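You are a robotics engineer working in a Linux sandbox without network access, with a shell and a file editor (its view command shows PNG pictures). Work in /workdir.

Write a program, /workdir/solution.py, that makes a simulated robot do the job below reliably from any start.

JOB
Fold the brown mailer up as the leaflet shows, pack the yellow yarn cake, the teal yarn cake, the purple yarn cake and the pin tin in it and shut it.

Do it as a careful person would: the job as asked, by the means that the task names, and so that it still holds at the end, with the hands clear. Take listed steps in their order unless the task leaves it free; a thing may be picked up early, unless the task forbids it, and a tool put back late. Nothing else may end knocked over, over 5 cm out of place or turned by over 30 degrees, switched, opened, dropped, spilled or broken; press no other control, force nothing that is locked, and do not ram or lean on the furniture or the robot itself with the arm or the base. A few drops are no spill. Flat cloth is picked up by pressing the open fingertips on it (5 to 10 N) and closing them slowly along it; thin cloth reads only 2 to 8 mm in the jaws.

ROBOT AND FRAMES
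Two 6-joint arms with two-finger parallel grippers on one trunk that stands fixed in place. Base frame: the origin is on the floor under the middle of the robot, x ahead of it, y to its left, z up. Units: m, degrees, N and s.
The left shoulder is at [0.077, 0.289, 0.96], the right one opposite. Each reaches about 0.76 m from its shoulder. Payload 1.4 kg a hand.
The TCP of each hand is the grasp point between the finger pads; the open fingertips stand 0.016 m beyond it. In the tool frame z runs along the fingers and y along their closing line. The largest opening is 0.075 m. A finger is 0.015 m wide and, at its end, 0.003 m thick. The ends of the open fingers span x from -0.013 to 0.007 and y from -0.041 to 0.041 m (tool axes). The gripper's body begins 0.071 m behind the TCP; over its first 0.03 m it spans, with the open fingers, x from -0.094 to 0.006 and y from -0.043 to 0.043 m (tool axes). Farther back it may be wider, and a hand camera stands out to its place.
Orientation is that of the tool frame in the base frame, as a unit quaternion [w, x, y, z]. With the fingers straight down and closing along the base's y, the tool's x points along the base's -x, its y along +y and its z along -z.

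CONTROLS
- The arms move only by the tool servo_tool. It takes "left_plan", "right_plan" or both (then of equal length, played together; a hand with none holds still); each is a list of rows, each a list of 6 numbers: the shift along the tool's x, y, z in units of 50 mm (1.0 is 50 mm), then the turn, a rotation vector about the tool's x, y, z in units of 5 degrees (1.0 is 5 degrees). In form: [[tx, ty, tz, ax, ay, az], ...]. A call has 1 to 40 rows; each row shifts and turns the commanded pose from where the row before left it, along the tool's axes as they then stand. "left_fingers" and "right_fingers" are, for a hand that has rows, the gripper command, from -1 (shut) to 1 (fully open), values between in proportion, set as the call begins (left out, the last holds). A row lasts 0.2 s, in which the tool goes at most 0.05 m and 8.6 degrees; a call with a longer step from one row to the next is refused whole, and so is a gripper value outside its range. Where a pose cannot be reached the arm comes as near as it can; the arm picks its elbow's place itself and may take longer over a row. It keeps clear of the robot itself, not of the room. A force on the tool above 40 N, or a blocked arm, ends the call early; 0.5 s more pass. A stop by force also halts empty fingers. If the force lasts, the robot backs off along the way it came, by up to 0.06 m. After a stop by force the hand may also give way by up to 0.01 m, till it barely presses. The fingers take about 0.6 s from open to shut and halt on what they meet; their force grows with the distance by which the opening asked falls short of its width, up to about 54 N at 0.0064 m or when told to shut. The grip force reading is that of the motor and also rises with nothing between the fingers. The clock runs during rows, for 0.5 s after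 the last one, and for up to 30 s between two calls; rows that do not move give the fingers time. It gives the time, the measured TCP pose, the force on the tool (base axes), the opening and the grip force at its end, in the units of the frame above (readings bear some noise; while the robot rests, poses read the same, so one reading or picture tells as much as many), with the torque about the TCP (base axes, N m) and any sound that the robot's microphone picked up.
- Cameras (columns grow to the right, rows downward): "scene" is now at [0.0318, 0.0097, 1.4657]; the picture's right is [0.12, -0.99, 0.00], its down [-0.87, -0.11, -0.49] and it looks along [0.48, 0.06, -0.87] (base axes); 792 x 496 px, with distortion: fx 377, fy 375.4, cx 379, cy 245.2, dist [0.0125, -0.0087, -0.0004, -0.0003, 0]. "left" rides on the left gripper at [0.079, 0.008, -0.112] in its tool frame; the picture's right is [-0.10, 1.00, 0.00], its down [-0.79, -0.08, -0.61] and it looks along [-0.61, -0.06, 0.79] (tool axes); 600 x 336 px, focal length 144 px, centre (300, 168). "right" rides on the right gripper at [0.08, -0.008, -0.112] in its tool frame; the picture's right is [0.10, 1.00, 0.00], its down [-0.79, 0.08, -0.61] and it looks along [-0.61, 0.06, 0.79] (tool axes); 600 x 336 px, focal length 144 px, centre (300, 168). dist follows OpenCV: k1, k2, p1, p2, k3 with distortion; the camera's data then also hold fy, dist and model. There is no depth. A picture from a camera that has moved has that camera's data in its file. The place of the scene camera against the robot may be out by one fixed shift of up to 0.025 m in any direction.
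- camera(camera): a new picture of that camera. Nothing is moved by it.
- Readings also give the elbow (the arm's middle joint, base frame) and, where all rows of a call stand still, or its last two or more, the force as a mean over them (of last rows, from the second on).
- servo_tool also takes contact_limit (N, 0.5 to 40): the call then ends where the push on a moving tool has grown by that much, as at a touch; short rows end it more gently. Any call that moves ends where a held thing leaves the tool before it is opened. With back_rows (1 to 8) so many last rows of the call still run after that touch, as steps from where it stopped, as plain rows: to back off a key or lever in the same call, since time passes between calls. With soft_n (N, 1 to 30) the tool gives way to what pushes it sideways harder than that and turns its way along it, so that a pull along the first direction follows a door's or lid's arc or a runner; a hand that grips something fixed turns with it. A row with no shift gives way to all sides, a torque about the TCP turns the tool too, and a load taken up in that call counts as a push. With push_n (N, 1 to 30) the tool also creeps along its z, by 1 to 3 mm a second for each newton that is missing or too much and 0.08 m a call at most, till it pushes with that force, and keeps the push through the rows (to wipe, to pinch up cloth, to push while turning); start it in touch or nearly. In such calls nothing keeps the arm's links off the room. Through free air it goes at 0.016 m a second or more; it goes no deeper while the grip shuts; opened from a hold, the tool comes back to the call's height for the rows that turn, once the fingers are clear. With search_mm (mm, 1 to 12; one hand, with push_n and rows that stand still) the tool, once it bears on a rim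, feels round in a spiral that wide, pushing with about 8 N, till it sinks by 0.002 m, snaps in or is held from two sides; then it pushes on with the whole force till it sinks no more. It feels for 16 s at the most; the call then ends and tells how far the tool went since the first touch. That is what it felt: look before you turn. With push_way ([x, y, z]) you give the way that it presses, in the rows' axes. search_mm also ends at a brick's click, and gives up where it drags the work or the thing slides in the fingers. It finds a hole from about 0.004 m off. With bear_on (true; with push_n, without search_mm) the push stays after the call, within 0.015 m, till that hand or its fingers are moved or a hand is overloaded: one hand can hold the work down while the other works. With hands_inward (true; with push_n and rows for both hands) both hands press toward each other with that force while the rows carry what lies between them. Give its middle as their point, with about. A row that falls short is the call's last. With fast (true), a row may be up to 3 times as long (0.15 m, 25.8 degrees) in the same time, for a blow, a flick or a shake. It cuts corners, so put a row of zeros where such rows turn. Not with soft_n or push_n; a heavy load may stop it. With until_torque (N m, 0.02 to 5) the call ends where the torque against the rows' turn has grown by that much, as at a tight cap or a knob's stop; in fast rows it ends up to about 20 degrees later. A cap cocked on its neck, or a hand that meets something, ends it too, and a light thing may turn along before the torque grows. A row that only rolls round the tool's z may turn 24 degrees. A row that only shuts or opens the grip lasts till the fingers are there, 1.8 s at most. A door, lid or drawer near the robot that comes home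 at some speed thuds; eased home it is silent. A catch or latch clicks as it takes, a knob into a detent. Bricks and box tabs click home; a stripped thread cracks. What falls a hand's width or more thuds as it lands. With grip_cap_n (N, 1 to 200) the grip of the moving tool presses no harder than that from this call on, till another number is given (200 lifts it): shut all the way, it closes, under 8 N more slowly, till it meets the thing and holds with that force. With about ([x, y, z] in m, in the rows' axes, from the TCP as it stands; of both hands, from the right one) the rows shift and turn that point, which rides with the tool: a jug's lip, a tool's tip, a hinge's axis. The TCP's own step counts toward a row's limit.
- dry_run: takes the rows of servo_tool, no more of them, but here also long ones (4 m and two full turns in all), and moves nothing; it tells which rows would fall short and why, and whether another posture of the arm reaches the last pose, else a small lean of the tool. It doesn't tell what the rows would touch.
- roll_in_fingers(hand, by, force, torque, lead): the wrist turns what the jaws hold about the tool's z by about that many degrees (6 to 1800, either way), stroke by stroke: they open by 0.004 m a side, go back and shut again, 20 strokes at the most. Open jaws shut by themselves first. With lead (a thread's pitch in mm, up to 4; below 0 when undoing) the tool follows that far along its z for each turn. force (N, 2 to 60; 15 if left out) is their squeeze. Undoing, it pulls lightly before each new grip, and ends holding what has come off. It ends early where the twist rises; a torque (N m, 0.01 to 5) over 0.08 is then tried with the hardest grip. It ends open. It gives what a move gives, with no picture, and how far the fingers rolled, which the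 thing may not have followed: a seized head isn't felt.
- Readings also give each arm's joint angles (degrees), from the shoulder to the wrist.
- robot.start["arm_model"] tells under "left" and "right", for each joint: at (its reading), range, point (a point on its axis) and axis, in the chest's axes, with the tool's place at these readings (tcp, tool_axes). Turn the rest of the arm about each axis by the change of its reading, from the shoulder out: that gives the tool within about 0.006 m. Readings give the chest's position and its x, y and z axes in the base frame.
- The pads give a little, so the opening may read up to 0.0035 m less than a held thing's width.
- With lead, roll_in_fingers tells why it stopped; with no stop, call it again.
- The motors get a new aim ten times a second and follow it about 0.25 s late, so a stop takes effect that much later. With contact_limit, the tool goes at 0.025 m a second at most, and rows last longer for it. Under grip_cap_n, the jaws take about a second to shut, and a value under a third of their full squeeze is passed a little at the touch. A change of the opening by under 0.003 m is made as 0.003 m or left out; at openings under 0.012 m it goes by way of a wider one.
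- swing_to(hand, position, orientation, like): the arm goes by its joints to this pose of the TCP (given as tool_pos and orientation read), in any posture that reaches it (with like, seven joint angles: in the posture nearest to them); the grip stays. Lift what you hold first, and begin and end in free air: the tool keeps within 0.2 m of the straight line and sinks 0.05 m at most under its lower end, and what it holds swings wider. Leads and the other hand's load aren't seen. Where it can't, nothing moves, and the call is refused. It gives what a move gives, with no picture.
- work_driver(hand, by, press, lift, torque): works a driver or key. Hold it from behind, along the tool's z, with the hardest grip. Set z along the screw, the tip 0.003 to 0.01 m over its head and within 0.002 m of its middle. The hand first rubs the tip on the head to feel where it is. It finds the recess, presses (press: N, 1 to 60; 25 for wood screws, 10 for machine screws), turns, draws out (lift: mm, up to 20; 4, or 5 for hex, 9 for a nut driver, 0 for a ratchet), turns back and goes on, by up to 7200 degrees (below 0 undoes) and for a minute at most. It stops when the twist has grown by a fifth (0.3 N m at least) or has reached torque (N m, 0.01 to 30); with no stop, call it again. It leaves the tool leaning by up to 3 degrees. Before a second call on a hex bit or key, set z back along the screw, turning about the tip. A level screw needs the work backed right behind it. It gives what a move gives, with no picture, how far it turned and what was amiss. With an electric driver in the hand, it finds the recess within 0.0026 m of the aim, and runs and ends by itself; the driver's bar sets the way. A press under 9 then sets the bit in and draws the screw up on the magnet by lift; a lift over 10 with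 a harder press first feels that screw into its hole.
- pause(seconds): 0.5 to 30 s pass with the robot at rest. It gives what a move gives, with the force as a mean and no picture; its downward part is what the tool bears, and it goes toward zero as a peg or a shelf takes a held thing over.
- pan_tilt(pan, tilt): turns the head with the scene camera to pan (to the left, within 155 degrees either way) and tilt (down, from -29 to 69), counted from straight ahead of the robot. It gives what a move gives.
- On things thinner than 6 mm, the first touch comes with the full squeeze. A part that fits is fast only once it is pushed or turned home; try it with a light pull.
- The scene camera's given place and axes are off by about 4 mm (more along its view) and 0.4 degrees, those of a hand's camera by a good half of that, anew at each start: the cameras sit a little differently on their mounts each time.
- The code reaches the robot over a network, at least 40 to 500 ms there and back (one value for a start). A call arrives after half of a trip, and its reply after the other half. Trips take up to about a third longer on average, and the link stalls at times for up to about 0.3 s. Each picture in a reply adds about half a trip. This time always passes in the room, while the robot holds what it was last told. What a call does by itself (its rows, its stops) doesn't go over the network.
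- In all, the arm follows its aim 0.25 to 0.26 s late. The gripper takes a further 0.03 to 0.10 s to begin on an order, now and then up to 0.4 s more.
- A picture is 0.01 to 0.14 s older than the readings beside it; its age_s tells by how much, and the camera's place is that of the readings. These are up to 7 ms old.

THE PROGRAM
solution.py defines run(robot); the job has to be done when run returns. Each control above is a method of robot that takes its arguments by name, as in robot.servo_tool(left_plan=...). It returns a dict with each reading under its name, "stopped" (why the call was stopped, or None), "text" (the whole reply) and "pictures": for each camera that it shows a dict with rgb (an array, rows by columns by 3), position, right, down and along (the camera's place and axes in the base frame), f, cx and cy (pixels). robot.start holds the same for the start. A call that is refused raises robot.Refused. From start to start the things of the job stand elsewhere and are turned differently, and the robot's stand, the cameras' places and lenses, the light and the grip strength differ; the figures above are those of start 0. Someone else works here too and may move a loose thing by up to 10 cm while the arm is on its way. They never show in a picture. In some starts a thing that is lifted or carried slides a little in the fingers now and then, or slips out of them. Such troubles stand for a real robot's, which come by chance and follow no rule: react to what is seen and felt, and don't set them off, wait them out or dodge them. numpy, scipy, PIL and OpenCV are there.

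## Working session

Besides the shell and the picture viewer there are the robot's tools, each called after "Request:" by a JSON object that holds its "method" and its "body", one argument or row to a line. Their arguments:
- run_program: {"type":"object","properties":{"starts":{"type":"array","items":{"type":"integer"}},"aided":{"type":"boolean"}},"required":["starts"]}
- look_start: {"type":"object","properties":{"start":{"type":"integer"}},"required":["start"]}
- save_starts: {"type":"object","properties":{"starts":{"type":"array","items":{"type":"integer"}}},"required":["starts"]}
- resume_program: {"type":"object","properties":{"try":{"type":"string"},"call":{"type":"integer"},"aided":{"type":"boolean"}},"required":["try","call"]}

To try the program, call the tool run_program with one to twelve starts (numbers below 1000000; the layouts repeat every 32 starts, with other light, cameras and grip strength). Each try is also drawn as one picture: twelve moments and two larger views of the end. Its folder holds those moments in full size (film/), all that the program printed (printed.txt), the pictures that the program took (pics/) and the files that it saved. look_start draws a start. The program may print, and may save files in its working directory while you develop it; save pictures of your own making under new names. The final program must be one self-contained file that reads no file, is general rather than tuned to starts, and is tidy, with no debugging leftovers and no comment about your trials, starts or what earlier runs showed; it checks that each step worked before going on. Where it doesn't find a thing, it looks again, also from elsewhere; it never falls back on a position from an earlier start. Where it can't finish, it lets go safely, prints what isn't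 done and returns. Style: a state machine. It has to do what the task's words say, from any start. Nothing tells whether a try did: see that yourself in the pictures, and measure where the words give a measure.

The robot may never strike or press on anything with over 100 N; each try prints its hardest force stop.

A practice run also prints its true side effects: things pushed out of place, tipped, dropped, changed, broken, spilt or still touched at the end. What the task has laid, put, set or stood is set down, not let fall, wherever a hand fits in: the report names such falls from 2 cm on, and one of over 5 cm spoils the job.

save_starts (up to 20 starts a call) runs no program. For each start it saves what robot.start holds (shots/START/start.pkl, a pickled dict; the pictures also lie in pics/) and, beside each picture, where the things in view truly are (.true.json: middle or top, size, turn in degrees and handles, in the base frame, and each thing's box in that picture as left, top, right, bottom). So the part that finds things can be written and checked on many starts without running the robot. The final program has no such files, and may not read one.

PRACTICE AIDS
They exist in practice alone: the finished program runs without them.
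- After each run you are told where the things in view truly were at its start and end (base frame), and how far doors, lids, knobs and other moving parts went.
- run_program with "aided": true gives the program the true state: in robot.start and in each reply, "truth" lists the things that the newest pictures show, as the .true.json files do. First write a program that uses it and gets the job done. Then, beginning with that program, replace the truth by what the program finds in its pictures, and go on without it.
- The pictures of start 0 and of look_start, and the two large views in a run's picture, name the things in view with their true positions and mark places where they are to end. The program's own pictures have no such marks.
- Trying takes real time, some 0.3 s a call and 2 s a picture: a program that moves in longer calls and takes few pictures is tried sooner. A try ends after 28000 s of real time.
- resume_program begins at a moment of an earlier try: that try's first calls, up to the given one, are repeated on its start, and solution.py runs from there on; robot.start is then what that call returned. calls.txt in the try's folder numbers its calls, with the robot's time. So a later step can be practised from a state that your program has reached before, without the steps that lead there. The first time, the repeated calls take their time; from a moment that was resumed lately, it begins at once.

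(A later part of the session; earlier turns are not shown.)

View /workdir/dev/m.png

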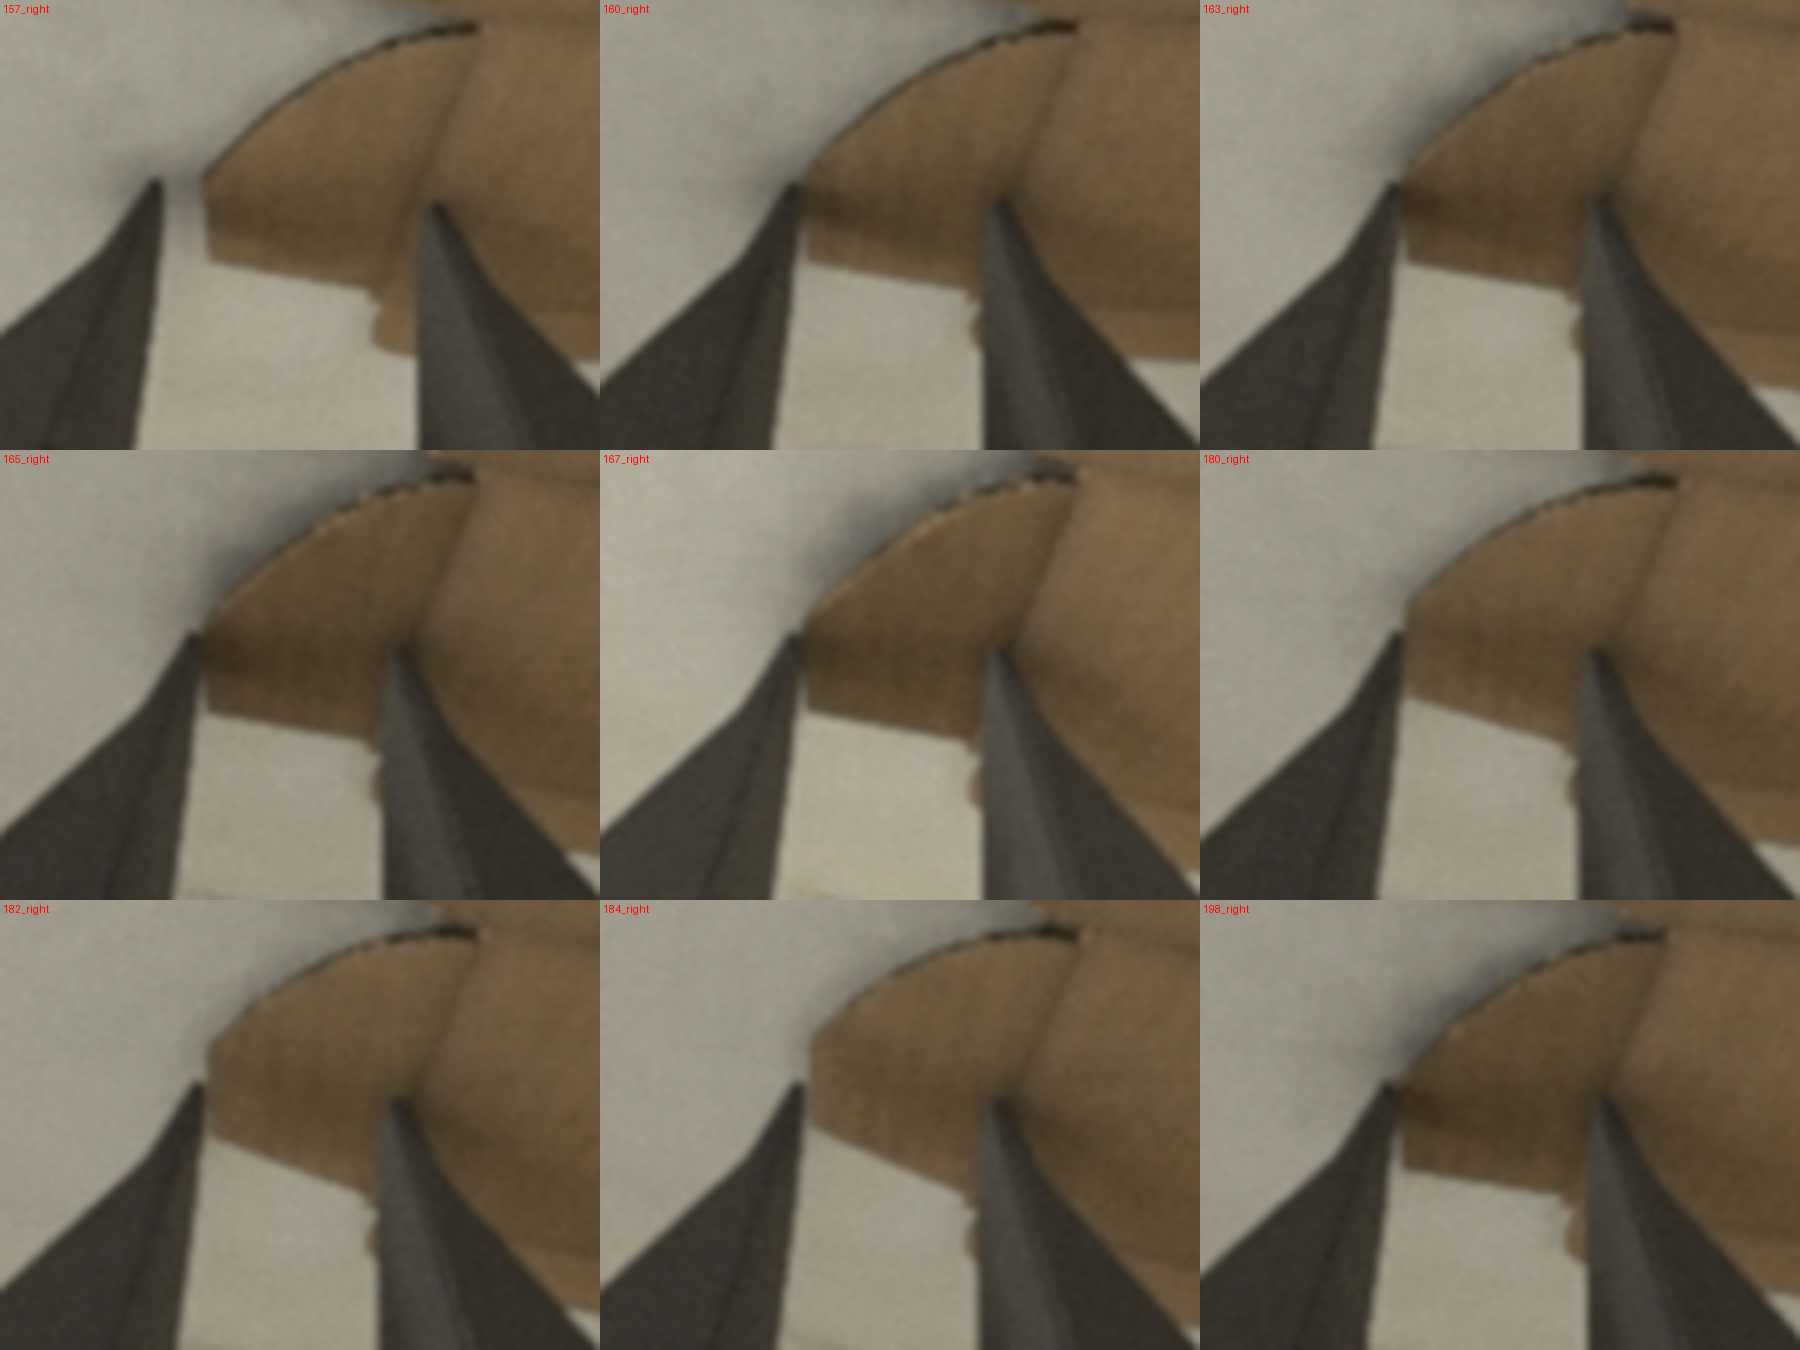

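```bash
cd /workdir; ls; wc -l src/*.py; cat dev/dv.py; cat dev/devsol.sh dev/build.sh
```

```text
__pycache__
dev
old
pics
runs
shots
solution.py
src
start0
  177 src/a_base.py
  261 src/b_vision.py
  139 src/b_worlds.py
  200 src/c_motion.py
  103 src/d_hands.py
  133 src/d_looks.py
  369 src/e_table.py
  323 src/f_fold.py
   32 src/g_pack.py
  142 src/h_lid.py
   71 src/i_run.py
 1950 total
import sys,glob,pickle,time,os
for _f in sorted(glob.glob('/workdir/src/*.py')): exec(compile(open(_f).read(),_f,'exec'))
np.set_printoptions(precision=1,suppress=True,linewidth=200)
TN={'front wall':'front','back wall':'back','lid':'lid','tuck flap':'tuck'}
for a in HANDS: TN.update({a+' outer wall':a+' outer',a+' wall top':a+' rim',a+' inner wall':a+' inner',a+' front ear':a+' front ear',a+' back ear':a+' back ear',a+' lid wing':a+' wing'})
SHORT={n:(n if ' ' not in n else n[0].upper()+''.join(w[0] for w in n.split()[1:])) for n in CREASES}
class Spy:
    """wraps robot; keeps truth"""
    def __init__(s,robot):
        s.r=robot;s.start=robot.start;s.Refused=robot.Refused;s.T={};s.ang={};s.fresh={};s.n=0;s.note(robot.start)
    def note(s,r):
        tr=r.get('truth') or []
        if isinstance(tr,dict): tr=tr['things']
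        if tr: s.fresh={}
        for t in tr:
            n=t['name'].replace('brown mailer ','');s.T[n]=t
            if n in TN: s.ang[TN[n]]=s.fresh[TN[n]]=t['now']
        ex=[l for l in r['text'].split('\n') if l and not l.startswith(('time','left_','right_','chest','head','left joints','right joints','truth','camera','picture','stops so'))]
        if (ex or r['stopped']) and not r.get('pictures'): print(f'   ![{s.n}]',r['stopped'],[e[:160] for e in ex])
    def __getattr__(s,k):
        f=getattr(s.r,k)
        def g(**kw):
            r=f(**kw);s.n+=1;s.note(r);return r
        return g
    def box(s):
        t=s.T['brown mailer'];return vec(t['centre'][0]*1000,t['centre'][1]*1000,wrap(t['yaw']+90))
    def say(s):
        t=s.T['brown mailer']
        said=s.__dict__.setdefault('said',{});new=[n for n in CREASES if n in s.fresh and abs(s.fresh[n]-said.get(n,0))>.9];said.update({n:s.fresh[n] for n in new})
        return f"box{s.box()}"+(f" t{t['tilt']} " if t['tilt'] else ' ')+' '.join(f'{SHORT[n]}:{s.fresh[n]:.0f}' for n in new)
def overlay(rig,view,S=2):
    b=rig.belief;pose=b.camera_on_box(view)
    im=cv2.resize(view.rgb,None,fx=S,fy=S,interpolation=cv2.INTER_CUBIC).clip(0,255).astype(np.uint8)
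    for n,(Q,o) in panel_frames(b.angles()).items():
        W=clip_near(np.c_[PANELS[n][3],np.full(len(PANELS[n][3]),1.5)]@Q.T+o,pose)
        if len(W): cv2.polylines(im,[np.round(((view.project(W,pose)+.5)*S-.5)*8).astype(np.int32)],True,(0,0,255),1,cv2.LINE_AA,3)
    if hasattr(b,'last'):
        for p in b.last['targets']: cv2.circle(im,tuple(np.round((p+.5)*S-.5).astype(int)),1,(0,255,0),-1)
    return im
def W(rig,p,R):
    o,F=rig.belief.box();return o+F@np.array(p,float),F@R
def peek(rig,tag='',cam='scene'):
    v=rig.view(cam);print(f'[{rig.robot.n}] {tag}',rig.robot.say());return v
exec('class _L:\n'+open('/workdir/dev/load.txt').read());Rig.load=_L.load
def br(rig,h,tag,off=0):
    o,F=rig.belief.box();p,R=rig.tip(h);g=rig.goal[h]
    print(f"{tag} {h[0]}{F.T@(p+R[:,1]*off-o)} d{np.round(F.T@(p-g[0]))} L{F.T@rig.load(h)} w{rig.width(h):.1f}",end=' | ')

def ang_(rig,tag,*names):
    rig.view('scene');print(f'[{rig.robot.n}]',tag,{SHORT[n]:rig.robot.fresh.get(n) for n in names},rig.robot.box())

def true_box(rig):
    rig.belief.reset(WHERE['box'],rig.robot.box(),[1,1,.3])
def A(rig,tag='',cam='scene'):
    rig.view(cam);print(f'[{rig.robot.n}]',tag,rig.robot.say())

import atexit
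SNAPS={}
def snap(rig):
    if isinstance(rig.robot,Spy):
        d={k:v for k,v in rig.__dict__.items() if k not in('robot','belief','seen','width')};d['site']=d.get('site') and d['site'].__dict__
        d['reading']={k:v for k,v in d['reading'].items() if k not in('pictures','truth')}
        SNAPS[rig.robot.n]=pickle.dumps((rig.robot.n,rig.robot.T,rig.robot.ang,d,{k:v for k,v in rig.belief.__dict__.items() if k!='last'}))
def _hook(name):
    f=getattr(Rig,name)
    def g(self,*a,**k):
        snap(self);return f(self,*a,**k)
    setattr(Rig,name,g)
for _n in('move','view','settle'): _hook(_n)
def dev(f):
    def run(robot):
        box=[]
        try: f(robot,box)
        except Failure as e: print('FAILURE',e)
        finally:
            if box and sys.exc_info()[0] is None: snap(box[0]);print('END call',box[0].robot.n)
            pickle.dump(SNAPS,open('states.pkl','wb'))
    return run
def resume(robot,box,run,call):
    n,T,ang,d,b=pickle.loads(pickle.load(open(glob.glob(f'/workdir/runs/{run:03d}_*/states.pkl')[0] if isinstance(run,int) else f'/workdir/runs/{run}/states.pkl','rb'))[call])
    robot.start=d['reading']
    spy=Spy(robot);spy.n=n;spy.T=T;spy.ang=ang
    rig=Rig(spy);rig.__dict__.update(d);rig.belief.__dict__.update(b);box.append(rig)
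    if 'shape' not in d: rig.shape={n:a for n,a in rig.belief.angles().items() if a>10}
    if 'locked' not in d: rig.locked={n for n,a in rig.shape.items() if a in(89,90)} if rig.shape.get('right rim')==90 else set()
    if rig.site: site=Site.__new__(Site);site.__dict__.update(rig.site);rig.site=site
    if rig.site: site.places=Site(site.table,(site.front,site.right),(site.corner,rotvec(site.axes)[2])).places
    return rig

LOG=[]
def log(*a): LOG.append(' '.join(map(str,a)));open('log.txt','w').write('\n'.join(LOG)+'\n')
_print=print
def print(*a,**k):
    if os.getcwd().startswith("/workdir") and not os.path.basename(os.getcwd())[:3].isdigit() and sys.argv[0].endswith(".py") and "dev" in sys.argv[0]: return _print(*a,**k)
    log(*a)
    if str(a[0]).startswith(('Could','Not done','The mailer','END','FAIL')) : _print(*a,**k)
_look=look
def look(rig,*g,**k):
    out=_look(rig,*g,**k);s=rig.robot
    if isinstance(s,Spy) and s.T:
        e=rig.belief['box']-s.box();e[2]=wrap(e[2]);said=s.__dict__.setdefault('said2',{})
        new=[n for n in CREASES if n in s.fresh and (abs(s.fresh[n]-said.get(n,(0,0))[0])>1.5 or abs(out[n]-said.get(n,(0,0))[1])>2.5)]
        said.update({n:(s.fresh[n],out[n]) for n in new})
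        hid=[n for n in CREASES if n not in s.fresh and abs(out[n]-said.get(n,(0,0))[1])>2.5];said.update({n:(said.get(n,(0,0))[0],out[n]) for n in hid})
        log(f"  [{s.n}] box{s.box()} e{e}",*[f'{SHORT[n]}:{s.fresh[n]:.0f}/{out[n]:.0f}' for n in new],*[f'{SHORT[n]}:?/{out[n]:.0f}' for n in hid])
    return out
def _wrap(name,f):
    def g(rig,*a):
        snap(rig);log(f'[{rig.robot.n}] t{rig.reading["time"]:.0f} >> {name}');f(rig,*a)
    return g
for _k,(_n,_f,*_a) in STATES.items(): STATES[_k]=(_n,_wrap(_k,_f),*_a)
_take=take
def take(rig,hand,name,lean=LEAN):
    g=_take(rig,hand,name,lean);s=rig.robot
    log(f'  [{s.n}] took {name} {hand} w{rig.width(hand):.1f} at',rig.site.things[name][:2],'e',(rig.site.things[name][:2]-vec(*s.T[name]['centre'][:2])*1000) if name in s.T else '');return g
_slide=slide
def slide(rig,leg):
    log(f'  [{rig.robot.n}] slide',leg[0],leg[-1]);_slide(rig,leg)
_tow=tow
def tow(rig,leg):
    log(f'  [{rig.robot.n}] tow',leg[0],leg[-1]);_tow(rig,leg)
def states(first=None,last=None):
    S=list(STATES);i=0 if first is None else [k for k,n in enumerate(S) if first in n][0];j=len(S) if last is None else [k for k,n in enumerate(S) if last in n][0]+1
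    return S[i:j]
def fresh(robot,box):
    rig=Rig(Spy(robot));box.append(rig);return rig
_lfs=look_from_side
def look_from_side(rig,*g):
    out=_lfs(rig,*g);log(f'  [{rig.robot.n}] side',{k:(round(out[k]),rig.robot.ang.get(k)) for k in g[0]});return out

_pack=pack
def _packlog(rig):
    _pack(rig);n=rig.site.packed[-1];s=rig.robot
    if n in s.T: log('   packed',n,np.ravel(seen_from(s.box(),[vec(*s.T[n]['centre'])*1000])),s.T[n].get('tilt'))
for _k in STATES:
    if _k.startswith('pack'): STATES[_k]=(STATES[_k][0],_wrap(_k,_packlog))

_pry=pry
def pry(rig,hand,*a):
    ws=[];_w=work
    def w(*a,**k):
        _w(*a,**k);ws.append(f"{rig.width(hand):.1f}:{rig.reading[hand+'_finger_force']:.0f}")
    globals()['work']=w
    try: h=_pry(rig,hand,*a)
    finally: globals()['work']=_w
    ws=ws[3:6]
    log('   pry held',h,ws);return h

def resumes(robot,box,*cases):
    for run,call,*rest in cases:
        d=pickle.loads(pickle.load(open(f'/workdir/runs/{run}/states.pkl','rb'))[call])[3]
        if abs(d['reading']['time']-robot.start['time'])<3: return resume(robot,box,run,call),rest
    raise Failure('no such case %s'%robot.start['time'])
_lower=lower_lid
def lower_lid(rig,hand,start):
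    _w=work;out=[]
    def w(*a,**k):
        _w(*a,**k);out.append(f'{-rig.push[hand][2]:.0f}:{-rig.miss(hand)[2]:.0f}')
    globals()['work']=w
    try: _lower(rig,hand,start)
    finally: globals()['work']=_w;log('   lower',*out)
#!/bin/sh
cat > /workdir/solution.py <<'E2'
exec(open('/workdir/dev/dv.py').read())
@dev
def run(robot,box):
    play(fresh(robot,box),states())
E2
#!/bin/sh
cd /workdir; cat src/*.py > solution.py; python3 -m py_compile solution.py && python3 -m pyflakes solution.py 2>/dev/null; wc -l solution.py; cp solution.py old/build_$(date +%H%M).py
```

```bash
cd /workdir; cat src/a_base.py src/c_motion.py
```

```text
"""Fold the brown mailer as its leaflet shows, pack three yarn cakes and the pin tin, shut it.

Lengths are in millimetres and angles in degrees unless a name says otherwise.  The box frame
has its origin on the table under the middle of the mailer's floor, x towards the lid, y to the left.
"""
import itertools
import re

import cv2
import numpy as np
from scipy.spatial.transform import Rotation

HANDS = ("left", "right")
SIDE = {"left": 1, "right": -1}
OTHER = {"left": "right", "right": "left"}
RAD = np.pi / 180
UP = np.array([0.0, 0.0, 1.0])
DOWN = np.diag([-1.0, 1.0, -1.0])


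class Failure(Exception):
    """A step did not work and could not be made good."""


# ---------------------------------------------------------------- geometry

def vec(*values):
    return np.array(values, float)


def unit(v):
    return np.asarray(v, float) / np.linalg.norm(v)


def turn(rotvec):
    """Rotation matrix of a rotation vector in degrees."""
    return cv2.Rodrigues(np.asarray(rotvec, float) * RAD)[0]


def rotvec(matrix):
    return Rotation.from_matrix(matrix).as_rotvec() / RAD


def rx(angle):
    return turn((angle, 0, 0))


def ry(angle):
    return turn((0, angle, 0))


def rz(angle):
    return turn((0, 0, angle))


def wrap(angle):
    return (angle + 180) % 360 - 180


def blend(a, b, share):
    """The pose that lies this share of the way from pose a to pose b."""
    return a[0] + (b[0] - a[0]) * share, a[1] @ turn(rotvec(a[1].T @ b[1]) * share)


# ---------------------------------------------------------------- arm kinematics

JOINT_POINTS = vec((60, 300, 960), (80, 300, 960), (80, 300, 1224), (325, 300, 1284),
                   (399, 300, 1323.5), (434.3, 300, 1284), (565.3, 300, 1240))
JOINT_ZERO = vec(0, 0, 90, 0, 90, 0)
JOINT_LOW = vec(-145, -85, 30, -84, 8, -114)
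JOINT_HIGH = vec(170, 115, 172, 84, 172, 114)
JOINT_AXES = {s: vec((0, 0, -s), (0, 1, 0), (0, 1, 0), (0, 1, 0), (0, 0, s), (-s, 0, 0)) for s in (1, -1)}
LINK_WAYS = np.array([unit(JOINT_POINTS[j + 1] - JOINT_POINTS[j]) for j in (1, 2, 3)])
EXACT_ARM = np.zeros(15)
TIP = vec(0, 0, 16)  # the end of the shut fingers in the tool frame


def chain(hand, joints, errors=EXACT_ARM):
    """Tool place, tool axes, joint places and joint axes.

    errors holds the joints' offsets (6), the mount's shift and turn (6) and the links' stretch (3).
    """
    points = JOINT_POINTS.copy()
    points[2:5] += np.cumsum(LINK_WAYS * errors[12:15, None], axis=0)
    points[5:] += points[4] - JOINT_POINTS[4]
    points[:, 1] *= SIDE[hand]
    axes = JOINT_AXES[SIDE[hand]]
    angles = joints + errors[:6] - JOINT_ZERO
    frame = turn(errors[9:12])
    shift = points[0] - frame @ points[0] + errors[6:9]
    places, ways = np.empty((6, 3)), np.empty((6, 3))
    for j in range(6):
        places[j], ways[j] = frame @ points[j] + shift, frame @ axes[j]
        frame = frame @ turn(axes[j] * angles[j])
        shift = places[j] - frame @ points[j]
    return frame @ points[6] + shift, frame @ vec((0, 0, 1), (0, 1, 0), (-1, 0, 0)), places, ways


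def jacobian(point, places, ways):
    """Shift (mm) and turn (degrees) of a point on the tool for a degree of each joint."""
    return np.vstack([np.cross(ways, point - places).T * RAD, ways.T])


def solve_arm(hand, pose, seed=None, errors=EXACT_ARM):
    """Joint angles for a pose of the fingertips, and by how much they miss it (the place counts most)."""
    place, axes = pose
    if seed is None:
        bearing = np.arctan2(SIDE[hand] * place[1] - 300, place[0] - 60) / RAD
        seed = vec(-bearing, 45, 90, 45, 90, 0)
    joints, weight = seed.copy(), vec(1, 1, 1, 0.7, 0.7, 0.7)
    for _ in range(40):
        at, frame, places, ways = chain(hand, joints, errors)
        at = at + frame @ TIP
        miss = np.r_[place - at, rotvec(axes @ frame.T)] * weight
        slope = jacobian(at, places, ways) * weight[:, None]
        pull = slope.T @ miss
        slope[:, ((joints <= JOINT_LOW) & (pull < 0)) | ((joints >= JOINT_HIGH) & (pull > 0))] = 0
        step = np.linalg.solve(slope.T @ slope + (0.002 + 0.02 * np.linalg.norm(miss)) * np.eye(6), slope.T @ miss)
        if np.abs(step).max() < 0.003:
            break
        joints = np.clip(joints + step * min(1, 12 / np.abs(step).max()), JOINT_LOW, JOINT_HIGH)
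    return joints, np.linalg.norm(miss)


# ---------------------------------------------------------------- the mailer

CARD = 3.0


def build_panels():
    """Each panel of the flat blank: its parent, its crease (point and axis) and its outline."""
    def whole(half):
        return half + [(x, -y) for x, y in half[::-1]]

    table = {
        "floor": (None, (0, 0), (0, 1), whole([(-54, 98.2), (54, 98.2)])),
        "front": ("floor", (-54, 0), (0, 1),
                  whole([(-97.5, 2), (-100, 7.5), (-106.5, 10.5), (-106.5, 95), (-54, 95)])),
        "back": ("floor", (54, 0), (0, -1), whole([(54, 95), (107, 95)])),
        "lid": ("back", (107, 0), (0, -1), whole([(107, 87.2), (211.5, 87.2)])),
        "tuck": ("lid", (211.5, 0), (0, -1), whole([(211.5, 82), (238, 82), (248, 79.3), (255.3, 72), (258, 62)])),
    }
    ear = [(57, 95), (57, 140), (61, 144), (90, 144), (102.5, 122), (105, 95)]
    tabbed = [(51.5, 158.1), (48.5, 208.5), (38, 208.5), (37, 212), (19, 212), (18, 208.5)]
    wing = [(109, 87.2), (111, 97), (120, 109), (135, 122), (155, 131), (191, 131), (205, 87.2)]
    for hand, s in SIDE.items():
        for name, parent, crease, outline in (
                ("outer", "floor", 98.2, [(-54, 98.2), (-54, 151.3), (54, 151.3), (54, 98.2)]),
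                ("rim", hand + " outer", 151.3, [(-51.5, 151.3), (-51.5, 158.1), (51.5, 158.1), (51.5, 151.3)]),
                ("inner", hand + " rim", 158.1, tabbed + [(-x, y) for x, y in tabbed[::-1]]),
                ("front ear", "front", 95, [(-x, y) for x, y in ear]),
                ("back ear", "back", 95, ear),
                ("wing", "lid", 87.2, wing)):
            table[f"{hand} {name}"] = (parent, (0, s * crease), (s, 0), [(x, s * y) for x, y in outline])
    return {name: (parent, vec(*point, CARD / 2), vec(*axis, 0), vec(*outline))
            for name, (parent, point, axis, outline) in table.items()}


PANELS = build_panels()
CREASES = [name for name in PANELS if name != "floor"]


def panel_frames(angles):
    """For each panel, the turn and shift that take it from the flat blank to its folded place."""
    frames = {"floor": (np.eye(3), np.zeros(3))}
    for name in CREASES:
        parent, point, axis, _ = PANELS[name]
        frame, shift = frames[parent]
        fold = frame @ turn(axis * angles.get(name, 0))
        frames[name] = fold, shift + frame @ point - fold @ point
    return frames


def on_panel(angles, name, x, y, z=CARD / 2):
    """Where a point of the flat blank lies in the box frame when the creases stand at these angles."""
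    frame, shift = panel_frames(angles)[name]
    return frame @ vec(x, y, z) + shift


# ---------------------------------------------------------------- moving the arms

FRICTION = vec(0.42, 0.22, 0.3, 0.72, 0.7, 0.77)       # how far each joint rests behind its command when idle
GEAR_LOSS = 0.15                                       # and how much farther for each degree of strain
WEIGHT = vec(0, 36, 26, 4.3, 4.3, 0)                   # what each joint carries (N)
SAG = vec(0, 0.014, 0.055, 0.05, 0.14, 0)              # the share of it that the motors do not make up for
MOST_STRAIN, MOST_LAG = 15.0, 100.0                    # an arm that lags much more counts as blocked
BACKLASH = vec(0.2, 0.06, 0.02, 0.07, 0.1, 0.06)       # how far each link rests behind its motor
STIFFNESS = vec(80, 80, 80, 10, 10, 10) * 1000 * RAD   # N mm for a degree


def matrix_of(quaternion):
    return Rotation.from_quat(np.roll(quaternion, -1)).as_matrix()


def wrench(push=()):
    return np.r_[push, np.zeros(6)][:6]


def friction(hand, joints, strain):
    """For each joint, the dead band about its command and the sag under the arm's weight (degrees)."""
    _, frame, places, ways = chain(hand, joints)
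    levers = jacobian(places[5] + 50 * frame[:, 2], places, ways)[2] / RAD
    levers[1] = 0.6 * levers[1] + 0.4 * jacobian((places[2] + places[3]) / 2, places, ways)[2, 1] / RAD
    carried = WEIGHT * levers / STIFFNESS
    return FRICTION + GEAR_LOSS * np.abs(carried + strain), SAG * carried


class Rig:
    """The robot, driven in true coordinates: it makes up for the arms' errors and their joints' friction."""

    def __init__(self, robot):
        self.robot = robot
        self.belief = Belief()
        self.reading = robot.start
        self.clicks = 0
        self.site = None
        self.head = None
        self.seen = None
        self.shape = {}
        self.locked = set()
        self.carried = None
        self.command = {hand: self.read_joints(hand) for hand in HANDS}
        self.exact = dict.fromkeys(HANDS, False)
        self.way = {hand: np.zeros(6) for hand in HANDS}
        self.strain = {hand: np.zeros(6) for hand in HANDS}
        self.goal = {hand: None for hand in HANDS}
        self.push = {hand: np.zeros(6) for hand in HANDS}

    def read_tool(self, hand):
        return np.array(self.reading[hand + "_tool_pos"]) * 1000, matrix_of(self.reading[hand + "_orientation"])

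    def read_joints(self, hand):
        """The joint readings, sharpened with the finer reading of the tool's place."""
        joints = np.delete(np.array(self.reading[hand + "_joint angles"], float), 2)
        at, _, places, ways = chain(hand, joints)
        slope = jacobian(at, places, ways)[:3]
        return joints + slope.T @ np.linalg.solve(slope @ slope.T + 8 * np.eye(3), self.read_tool(hand)[0] - at)

    def joints(self, hand):
        return self.read_joints(hand) - BACKLASH * self.way[hand]

    def tip(self, hand):
        """The true pose of the point midway between the fingers' ends."""
        place, axes = chain(hand, self.joints(hand), self.belief[hand])[:2]
        return place + axes @ TIP, axes

    def width(self, hand):
        return self.reading[hand + "_width"] * 1000

    def solve(self, hand, pose, seed=None):
        return solve_arm(hand, pose, seed, self.belief[hand])

    def view(self, name):
        view = View(name, self.robot.camera(camera=name)["pictures"][name])
        if name in HANDS:
            view.read_tool, view.joints = self.read_tool(name), self.joints(name)
        return view

    def fill(self, commands):
        """The commands with further rows put in wherever a step would be too long."""
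        rows = {hand: [self.command[hand]] for hand in commands}
        for targets in zip(*commands.values()):
            steps = [(chain(hand, rows[hand][-1]), chain(hand, target)) for hand, target in zip(commands, targets)]
            parts = int(np.ceil(max(max(np.linalg.norm(b[0] - a[0]) / 42, np.linalg.norm(rotvec(a[1].T @ b[1])) / 7.6, 1)
                                    for a, b in steps)))
            for hand, target in zip(commands, targets):
                rows[hand] += list(np.linspace(rows[hand][-1], target, parts + 1)[1:])
        return rows

    def send(self, commands, openings=None, **options):
        """Play rows of commanded joint angles, as many for each hand.

        A stop sets both arms' commands back to where the arms are.  Unless a thing is being carried, the
        stop that reports a thing leaving the fingers is only card giving way, and the rows go on.
        """
        options.update({hand + "_fingers": float(np.clip(width / 37.5 - 1, -1, 1))
                        for hand, width in (openings or {}).items()})
        for _ in range(12):
            rows = self.fill(commands)
            for hand in rows:
                poses = [chain(hand, joints)[:2] for joints in rows[hand][:41]]
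                options[hand + "_plan"] = [np.r_[a[1].T @ (b[0] - a[0]) / 50, rotvec(a[1].T @ b[1]) / 5].tolist()
                                           for a, b in zip(poses, poses[1:])]
            self.reading = self.robot.servo_tool(**options)
            self.clicks += self.reading["text"].count("click")
            stop, played = self.reading["stopped"], len(poses) - 1
            holding = {hand: self.command[hand] for hand in HANDS if stop and hand not in rows and self.push[hand].any()}
            self.command.update({hand: rows[hand][played] for hand in rows})
            for hand in HANDS if stop else rows if "out of reach" in self.reading["text"] else ():
                self.command[hand], self.exact[hand] = self.read_joints(hand), False
            if stop and (self.carried or "left the tool" not in stop):
                raise Failure(stop)
            if stop:
                played = int(re.search(r"row (\d+)|$", stop)[1] or played) - 1
            commands = {hand: rows[hand][played + 1:] for hand in rows}
            count = len(next(iter(commands.values())))
            if not count:
                return
            commands.update({hand: [command] * count for hand, command in holding.items()})
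        raise Failure("the arms were stopped again and again")

    def swing(self, hand, pose):
        """Go by the joints to a pose in free air, after which the arm's command is known exactly."""
        joints = solve_arm(hand, pose)[0]
        self.reading = self.robot.swing_to(hand=hand, position=((pose[0] - pose[1] @ TIP) / 1000).tolist(),
                                           orientation=np.roll(Rotation.from_matrix(pose[1]).as_quat(), 1).tolist())
        self.command[hand], self.exact[hand] = joints, True
        self.way[hand] = np.clip((joints - self.read_joints(hand)) / FRICTION, -1, 1)
        self.goal[hand], self.push[hand], self.strain[hand] = None, np.zeros(6), np.zeros(6)

    def lead(self, hand, aims, steady):
        """Commands under which the joints, for all their friction, follow the aims and push as asked.

        To keep a hard push steady they go on from the last goal, past which that push bends the joints.
        """
        now, way, before, rows = self.joints(hand), self.way[hand], self.strain[hand], []
        if steady:
            now = self.solve(hand, self.goal[hand], now)[0]
        for *pose, push in aims:
            joints, miss = self.solve(hand, pose, now)
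            if miss > 7:
                raise Failure(f"the {hand} hand cannot reach {np.round(pose[0])}")
            _, _, places, ways = chain(hand, joints)
            slope = jacobian(pose[0], places, ways)
            strain = slope.T @ (push / vec(RAD, RAD, RAD, 1, 1, 1)) / STIFFNESS
            strain /= max(1, np.abs(strain).max() / MOST_STRAIN, np.linalg.norm(slope[:3] @ strain) / MOST_LAG)
            way = np.clip(way + (joints - now + strain - before) / 0.2, -1, 1)
            band, sag = friction(hand, joints, strain)
            rows.append(joints + (BACKLASH + band) * way + sag + strain)
            now, before = joints, strain
        self.way[hand], self.strain[hand] = way, before
        return rows

    def move(self, paths, openings=None, step=12.0, hold=2, least=1, steady=False, **options):
        """Take the fingertips through aims (as many for each hand), at most step mm to a row.

        An aim is a place, tool axes and, if the hand is to push there, a force or a wrench.
        """
        aims = {}
        for hand, path in paths.items():
            aims[hand] = [(*(self.goal[hand] or self.tip(hand)), self.push[hand])]
            aims[hand] += [(*aim[:2], wrench(*aim[2:])) for aim in (path if isinstance(path, list) else [path])]
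        rows = {hand: [] for hand in aims}
        for pairs in zip(*(zip(path, path[1:]) for path in aims.values())):
            parts = int(np.ceil(max(max(np.linalg.norm(b[0] - a[0]) / step, least,
                                        np.linalg.norm(rotvec(a[1].T @ b[1])) / min(7, step / 2.5)) for a, b in pairs)))
            for hand, (a, b) in zip(aims, pairs):
                rows[hand] += [(*blend(a, b, k), a[2] + (b[2] - a[2]) * k) for k in np.arange(1, parts + 1) / parts]
        commands = {hand: self.lead(hand, rows[hand], steady) for hand in aims}
        for hand in aims:
            commands[hand] += commands[hand][-1:] * hold
            self.goal[hand], self.push[hand] = rows[hand][-1][:2], rows[hand][-1][2]
        self.send(commands, openings, **options)

    def miss(self, hand):
        """From the fingertips to their goal."""
        return self.goal[hand][0] - self.tip(hand)[0]

    def settle(self, hands, tolerance=1.0, tries=4):
        """Nudge the joints until the fingertips are on their goals."""
        for _ in range(tries):
            commands = {}
            for hand in hands:
                place, axes = self.tip(hand)
                miss = np.r_[self.goal[hand][0] - place, rotvec(self.goal[hand][1] @ axes.T)]
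                if np.linalg.norm(miss[:3]) < tolerance:
                    continue
                slope = jacobian(place, *chain(hand, self.joints(hand))[2:]) * vec(1, 1, 1, .3, .3, .3)[:, None]
                miss[3:] *= 0.3
                step = np.linalg.solve(slope.T @ slope + 0.02 * np.eye(6), slope.T @ miss)
                way = np.clip(self.way[hand] + step / 0.1, -1, 1)
                band = friction(hand, self.joints(hand), self.strain[hand])[0]
                command = self.command[hand] + step + (band + BACKLASH) * (way - self.way[hand]) * 0.9
                commands[hand], self.way[hand] = [command] * 2, way
            if not commands:
                return
            self.send(commands)
```

```bash
cd /workdir; cat src/d_hands.py src/d_looks.py
```

```text
# ---------------------------------------------------------------- ways of using the hands

def stance(hand, lean=0, toward=0, heading=0):
    """Tool axes in the box frame.

    The hand leans towards the robot (toward = 0) or its own side (90).  The fingers close from left
    to right (heading = 0) or from front to back (90, their broad side turned to the other hand).
    """
    mirror = np.diag([1.0, -SIDE[hand], 1.0])
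    return mirror @ rz(toward) @ ry(-lean) @ rz(heading - toward) @ mirror @ DOWN


def sided(hand, x, y, z):
    """A point or direction, its y counted towards the hand's own side."""
    return vec(x, SIDE[hand] * y, z)


def above(pose, height):
    return pose[0] + UP * height, pose[1]


def touching(point, normal, axes, opening=0, finger=None):
    """The pose in which a fingertip just touches a surface at this point.

    Of open fingers it is the one that lies in the direction given as finger.
    """
    x, y, _ = axes.T @ normal
    if finger is None:
        return point + normal * (6.5 * abs(x) + 3 * abs(y)), axes
    closing = axes[:, 1] * np.sign(axes[:, 1] @ finger)
    return point + normal * (6.5 * abs(x) + 1.5 * abs(y)) - closing * (opening / 2 + 1.5), axes


def placed(rig, aims):
    """Aims in the box frame, turned into the base frame."""
    origin, frame = rig.belief.box()
    return [(origin + frame @ place, frame @ axes, (wrench(*push).reshape(2, 3) @ frame.T).ravel())
            for place, axes, *push in (aims if isinstance(aims, list) else [aims])]


def work(rig, hand, aims, opening=None, **options):
    """Move one hand through aims given in the box frame."""
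    rig.move({hand: placed(rig, aims)}, None if opening is None else {hand: opening}, **options)


def follow(rig, hand, aims):
    """As work, but aim by aim, pushing the harder the farther the fingers fall behind."""
    extra = np.zeros(3)
    for place, axes, push in placed(rig, aims):
        rig.move({hand: (place, axes, push + wrench(extra))}, step=6, least=2, hold=0)
        extra = np.clip(extra + 0.1 * rig.miss(hand), -3, 3)


def reaches(rig, hand, poses):
    """Whether the hand gets to all these poses without stretching or folding its arm to the utmost."""
    return all(miss < 1 and 42 < joints[2] < 165 for joints, miss in (rig.solve(hand, pose) for pose in poses))


def parking(hand):
    return sided(hand, 270, 400, 950), DOWN


def park(rig, *hands):
    """Take the hands aside, out of the head camera's way."""
    rig.move({hand: parking(hand) for hand in hands}, step=40, hold=0)
    for hand in hands:
        if not rig.exact[hand]:
            rig.swing(hand, parking(hand))


def lift_off(rig, hand, distance=70):
    """Take the push off and draw the fingers back the way they point, unless that leads to the robot's body."""
    place, axes = rig.goal[hand]
    away = 1.2 * UP if axes[0, 2] > 0.8 else unit(UP - axes[:, 2])
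    rig.move({hand: [(place, axes), (place + UP * 8, axes), (place + away * distance, axes)]}, step=15, least=2, hold=0)


def let_go(rig, hand, opening=30):
    """Take the push off, open the fingers, draw them back and park the hand."""
    rig.move({hand: rig.tip(hand)}, least=3, hold=1)
    rig.move({hand: rig.goal[hand]}, {hand: opening}, hold=3, grip_cap_n=200)
    lift_off(rig, hand)
    park(rig, hand)


def hold_down(rig, hand, x, y, axes):
    """Pin the card to the table with the shut fingertips."""
    pose = touching(sided(hand, x, y, CARD), UP, axes)
    work(rig, hand, above(pose, 25), 0, step=30)
    work(rig, hand, above(pose, 1), step=8, hold=1)
    work(rig, hand, (*pose, -18 * UP), least=4)


def pinch(rig, hand, approach, grip, opening, force, thickness=CARD):
    """Lower the open fingers astride a wall and shut them on it."""
    work(rig, hand, approach, opening, step=30)
    work(rig, hand, grip, step=10)
    rig.settle([hand], 1.2, 3)
    work(rig, hand, grip, 0, hold=7, grip_cap_n=force)
    if not thickness / 2 < rig.width(hand) < thickness + 5:
        raise Failure(f"the {hand} hand did not get hold of the card")


# ---------------------------------------------------------------- looking

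GAZES = [((20, 110, 110), rz(-30)), ((70, 40, 60), ry(-25) @ rz(-70)), ((-20, 30, 55), rx(-30) @ rz(-90)),
         ((30, 140, 55), rx(-30)), ((60, 20, 55), rx(-25) @ ry(-20) @ rz(20)), ((-20, 60, 60), ry(15) @ rz(-20))]
HEAD_POSES = ((0, 62), (0, 50), (-22, 62), (22, 62))


def glances(rig):
    """Pictures of the head camera from one pose of the head after another; the first is its usual one."""
    for pan, tilt in HEAD_POSES:
        if rig.head != (pan, tilt):
            rig.reading, rig.head = rig.robot.pan_tilt(pan=pan, tilt=tilt), (pan, tilt)
        yield rig.view("scene")


def overviews(rig):
    """Pictures of the hands' cameras from above their own halves of the table."""
    for x, hand in itertools.product((330, 430), HANDS):
        rig.move({hand: (sided(hand, x, 270, 900), stance(hand, 15))}, step=30, hold=3)
        view = rig.view(hand)
        park(rig, hand)
        yield view


def look(rig, *guesses, spread=10):
    """Find the mailer anew, since it may have been moved.

    Each guess holds angles that creases may now have; where the outline leaves it open, the first one stands.
    """
    guesses = guesses or ({},)
    for count, view in enumerate(glances(rig)):
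        trials = []
        for guess in guesses:
            trials.append(rig.belief.copy())
            trials[-1].reset(WHERE["box"], rig.belief["box"], (3, 3, 1))
            trials[-1].expect({**dict.fromkeys(CREASES, 0), **rig.shape}, 3 if rig.shape else 0.01)
            trials[-1].expect(dict.fromkeys(rig.locked, 90), 0.1)
            trials[-1].expect(guess, spread)
        *place, yaw = rig.belief["box"]
        reach, turned = (300, 88) if count else (140, 32)
        match = match_mailer(view, trials[0], place, (reach, reach), yaw + np.arange(-turned, turned + 1, 4))
        if np.any(np.abs(match - rig.belief["box"]) > (9, 9, 5)):
            for trial in trials[:]:
                trials.append(trial.copy())
                trials[-1].reset(WHERE["box"], match, (8, 8, 3))
        shares = [trial.update(view, gauge=False) + 0.01 * (i == 0) for i, trial in enumerate(trials)]
        if max(shares) > 0.4:
            best = int(np.argmax(shares))
            rig.belief, rig.seen, angles = trials[best], view, trials[best].angles()
            rig.shape.update({name: angles[name] for name in guesses[best % len(guesses)]})
            return angles
    raise Failure("the mailer is not to be seen")


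def look_from_side(rig, *guesses):
    """As look, and then along the lid's creases with a hand's camera, since the head sees too little of them."""
    look(rig, *guesses)
    for hand in HANDS[::-1]:
        pose = placed(rig, (sided(hand, 80, 290, 70), stance(hand, 25, 40, 40)))[0][:2]
        if rig.site.headroom(pose) < 0 or not reaches(rig, hand, [pose]):
            continue
        rig.move({hand: pose}, step=30, hold=3)
        view, trials = rig.view(hand), [rig.belief.copy() for _ in guesses]
        park(rig, hand)
        for trial, guess in zip(trials, guesses):
            trial.reset(WHERE["box"], trial["box"], (3, 3, 1))
            trial.expect(guess, 8)
        shares = [trial.update(view, gauge=False) + 0.01 * (i == 0) for i, trial in enumerate(trials)]
        if max(shares) > 0.4:
            rig.shape.update({name: trials[np.argmax(shares)].angles()[name] for name in guesses[0]})
            return rig.shape
    raise Failure("the mailer is not to be seen from its side")


def survey(rig):
    """Find the flat blank wherever it lies, the table's edges and the leaflet."""
    park(rig, *HANDS)
    for view in glances(rig):
        belief = rig.belief.copy()
        belief.reset(WHERE["box"], HANDY, (100, 100, 30))
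        belief.reset(WHERE["box"], match_mailer(view, belief, (420, -50), (240, 320), range(-180, 180, 4)), (20, 20, 4))
        if belief.update(view) > 0.4 and (leaflet := find_leaflet(view, belief)):
            rig.belief, rig.site = belief, Site(belief["table"][0], find_table(view, belief), leaflet)
            return
    raise Failure("the blank and the leaflet are not to be seen")


def gaze_poses(rig, hand):
    """Poses over the flat blank that bend the arm in many ways, within its reach and clear of the leaflet."""
    origin, frame = rig.belief.box()
    anchor, mirror = origin + frame @ vec(50, 0, 0) - vec(50, 0, 0), np.diag([1.0, SIDE[hand], 1.0])
    anchor[0] = np.clip(anchor[0], 330, 400)
    for _ in range(20):
        poses = [(anchor + mirror @ place, mirror @ axes @ mirror @ DOWN) for place, axes in GAZES]
        if min(rig.site.off_leaflet(place + HULL @ axes.T).min() for place, axes in poses) < 25:
            anchor[0] -= 12
        elif reaches(rig, hand, poses):
            return poses
        else:
            anchor += sided(hand, -3, 15, 0)
    raise Failure(f"the {hand} hand has no room to look at the blank")


def calibrate(rig):
    """Look at the flat blank with all three cameras, which shows the arms' and the cameras' errors."""
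    look(rig)
    belief = rig.belief.copy()
    belief.reset(WHERE["box"], belief["box"], (25, 25, 3))
    belief.update(rig.seen)
    for hand in HANDS:
        fitted = 0
        for pose in gaze_poses(rig, hand):
            rig.move({hand: pose}, {hand: 0}, step=30, hold=3)
            trial = belief.copy()
            if trial.update(rig.view(hand)) > 0.45:
                belief, fitted = trial, fitted + 1
        park(rig, hand)
        if fitted < 4:
            raise Failure(f"the {hand} hand's camera did not make out the blank")
    before, rig.belief = rig.belief, belief
    try:
        place = belief["box"]
        look(rig)
        if np.any(np.abs(rig.belief["box"] - place) > (4, 4, 1.5)):
            raise Failure("the blank was moved while the arms were gauged")
    except Failure:
        rig.belief = before
        raise
    leaflet = find_leaflet(rig.seen, rig.belief)
    if leaflet is not None:
        rig.site = Site(rig.belief["table"][0], find_table(rig.seen, rig.belief), leaflet)
```

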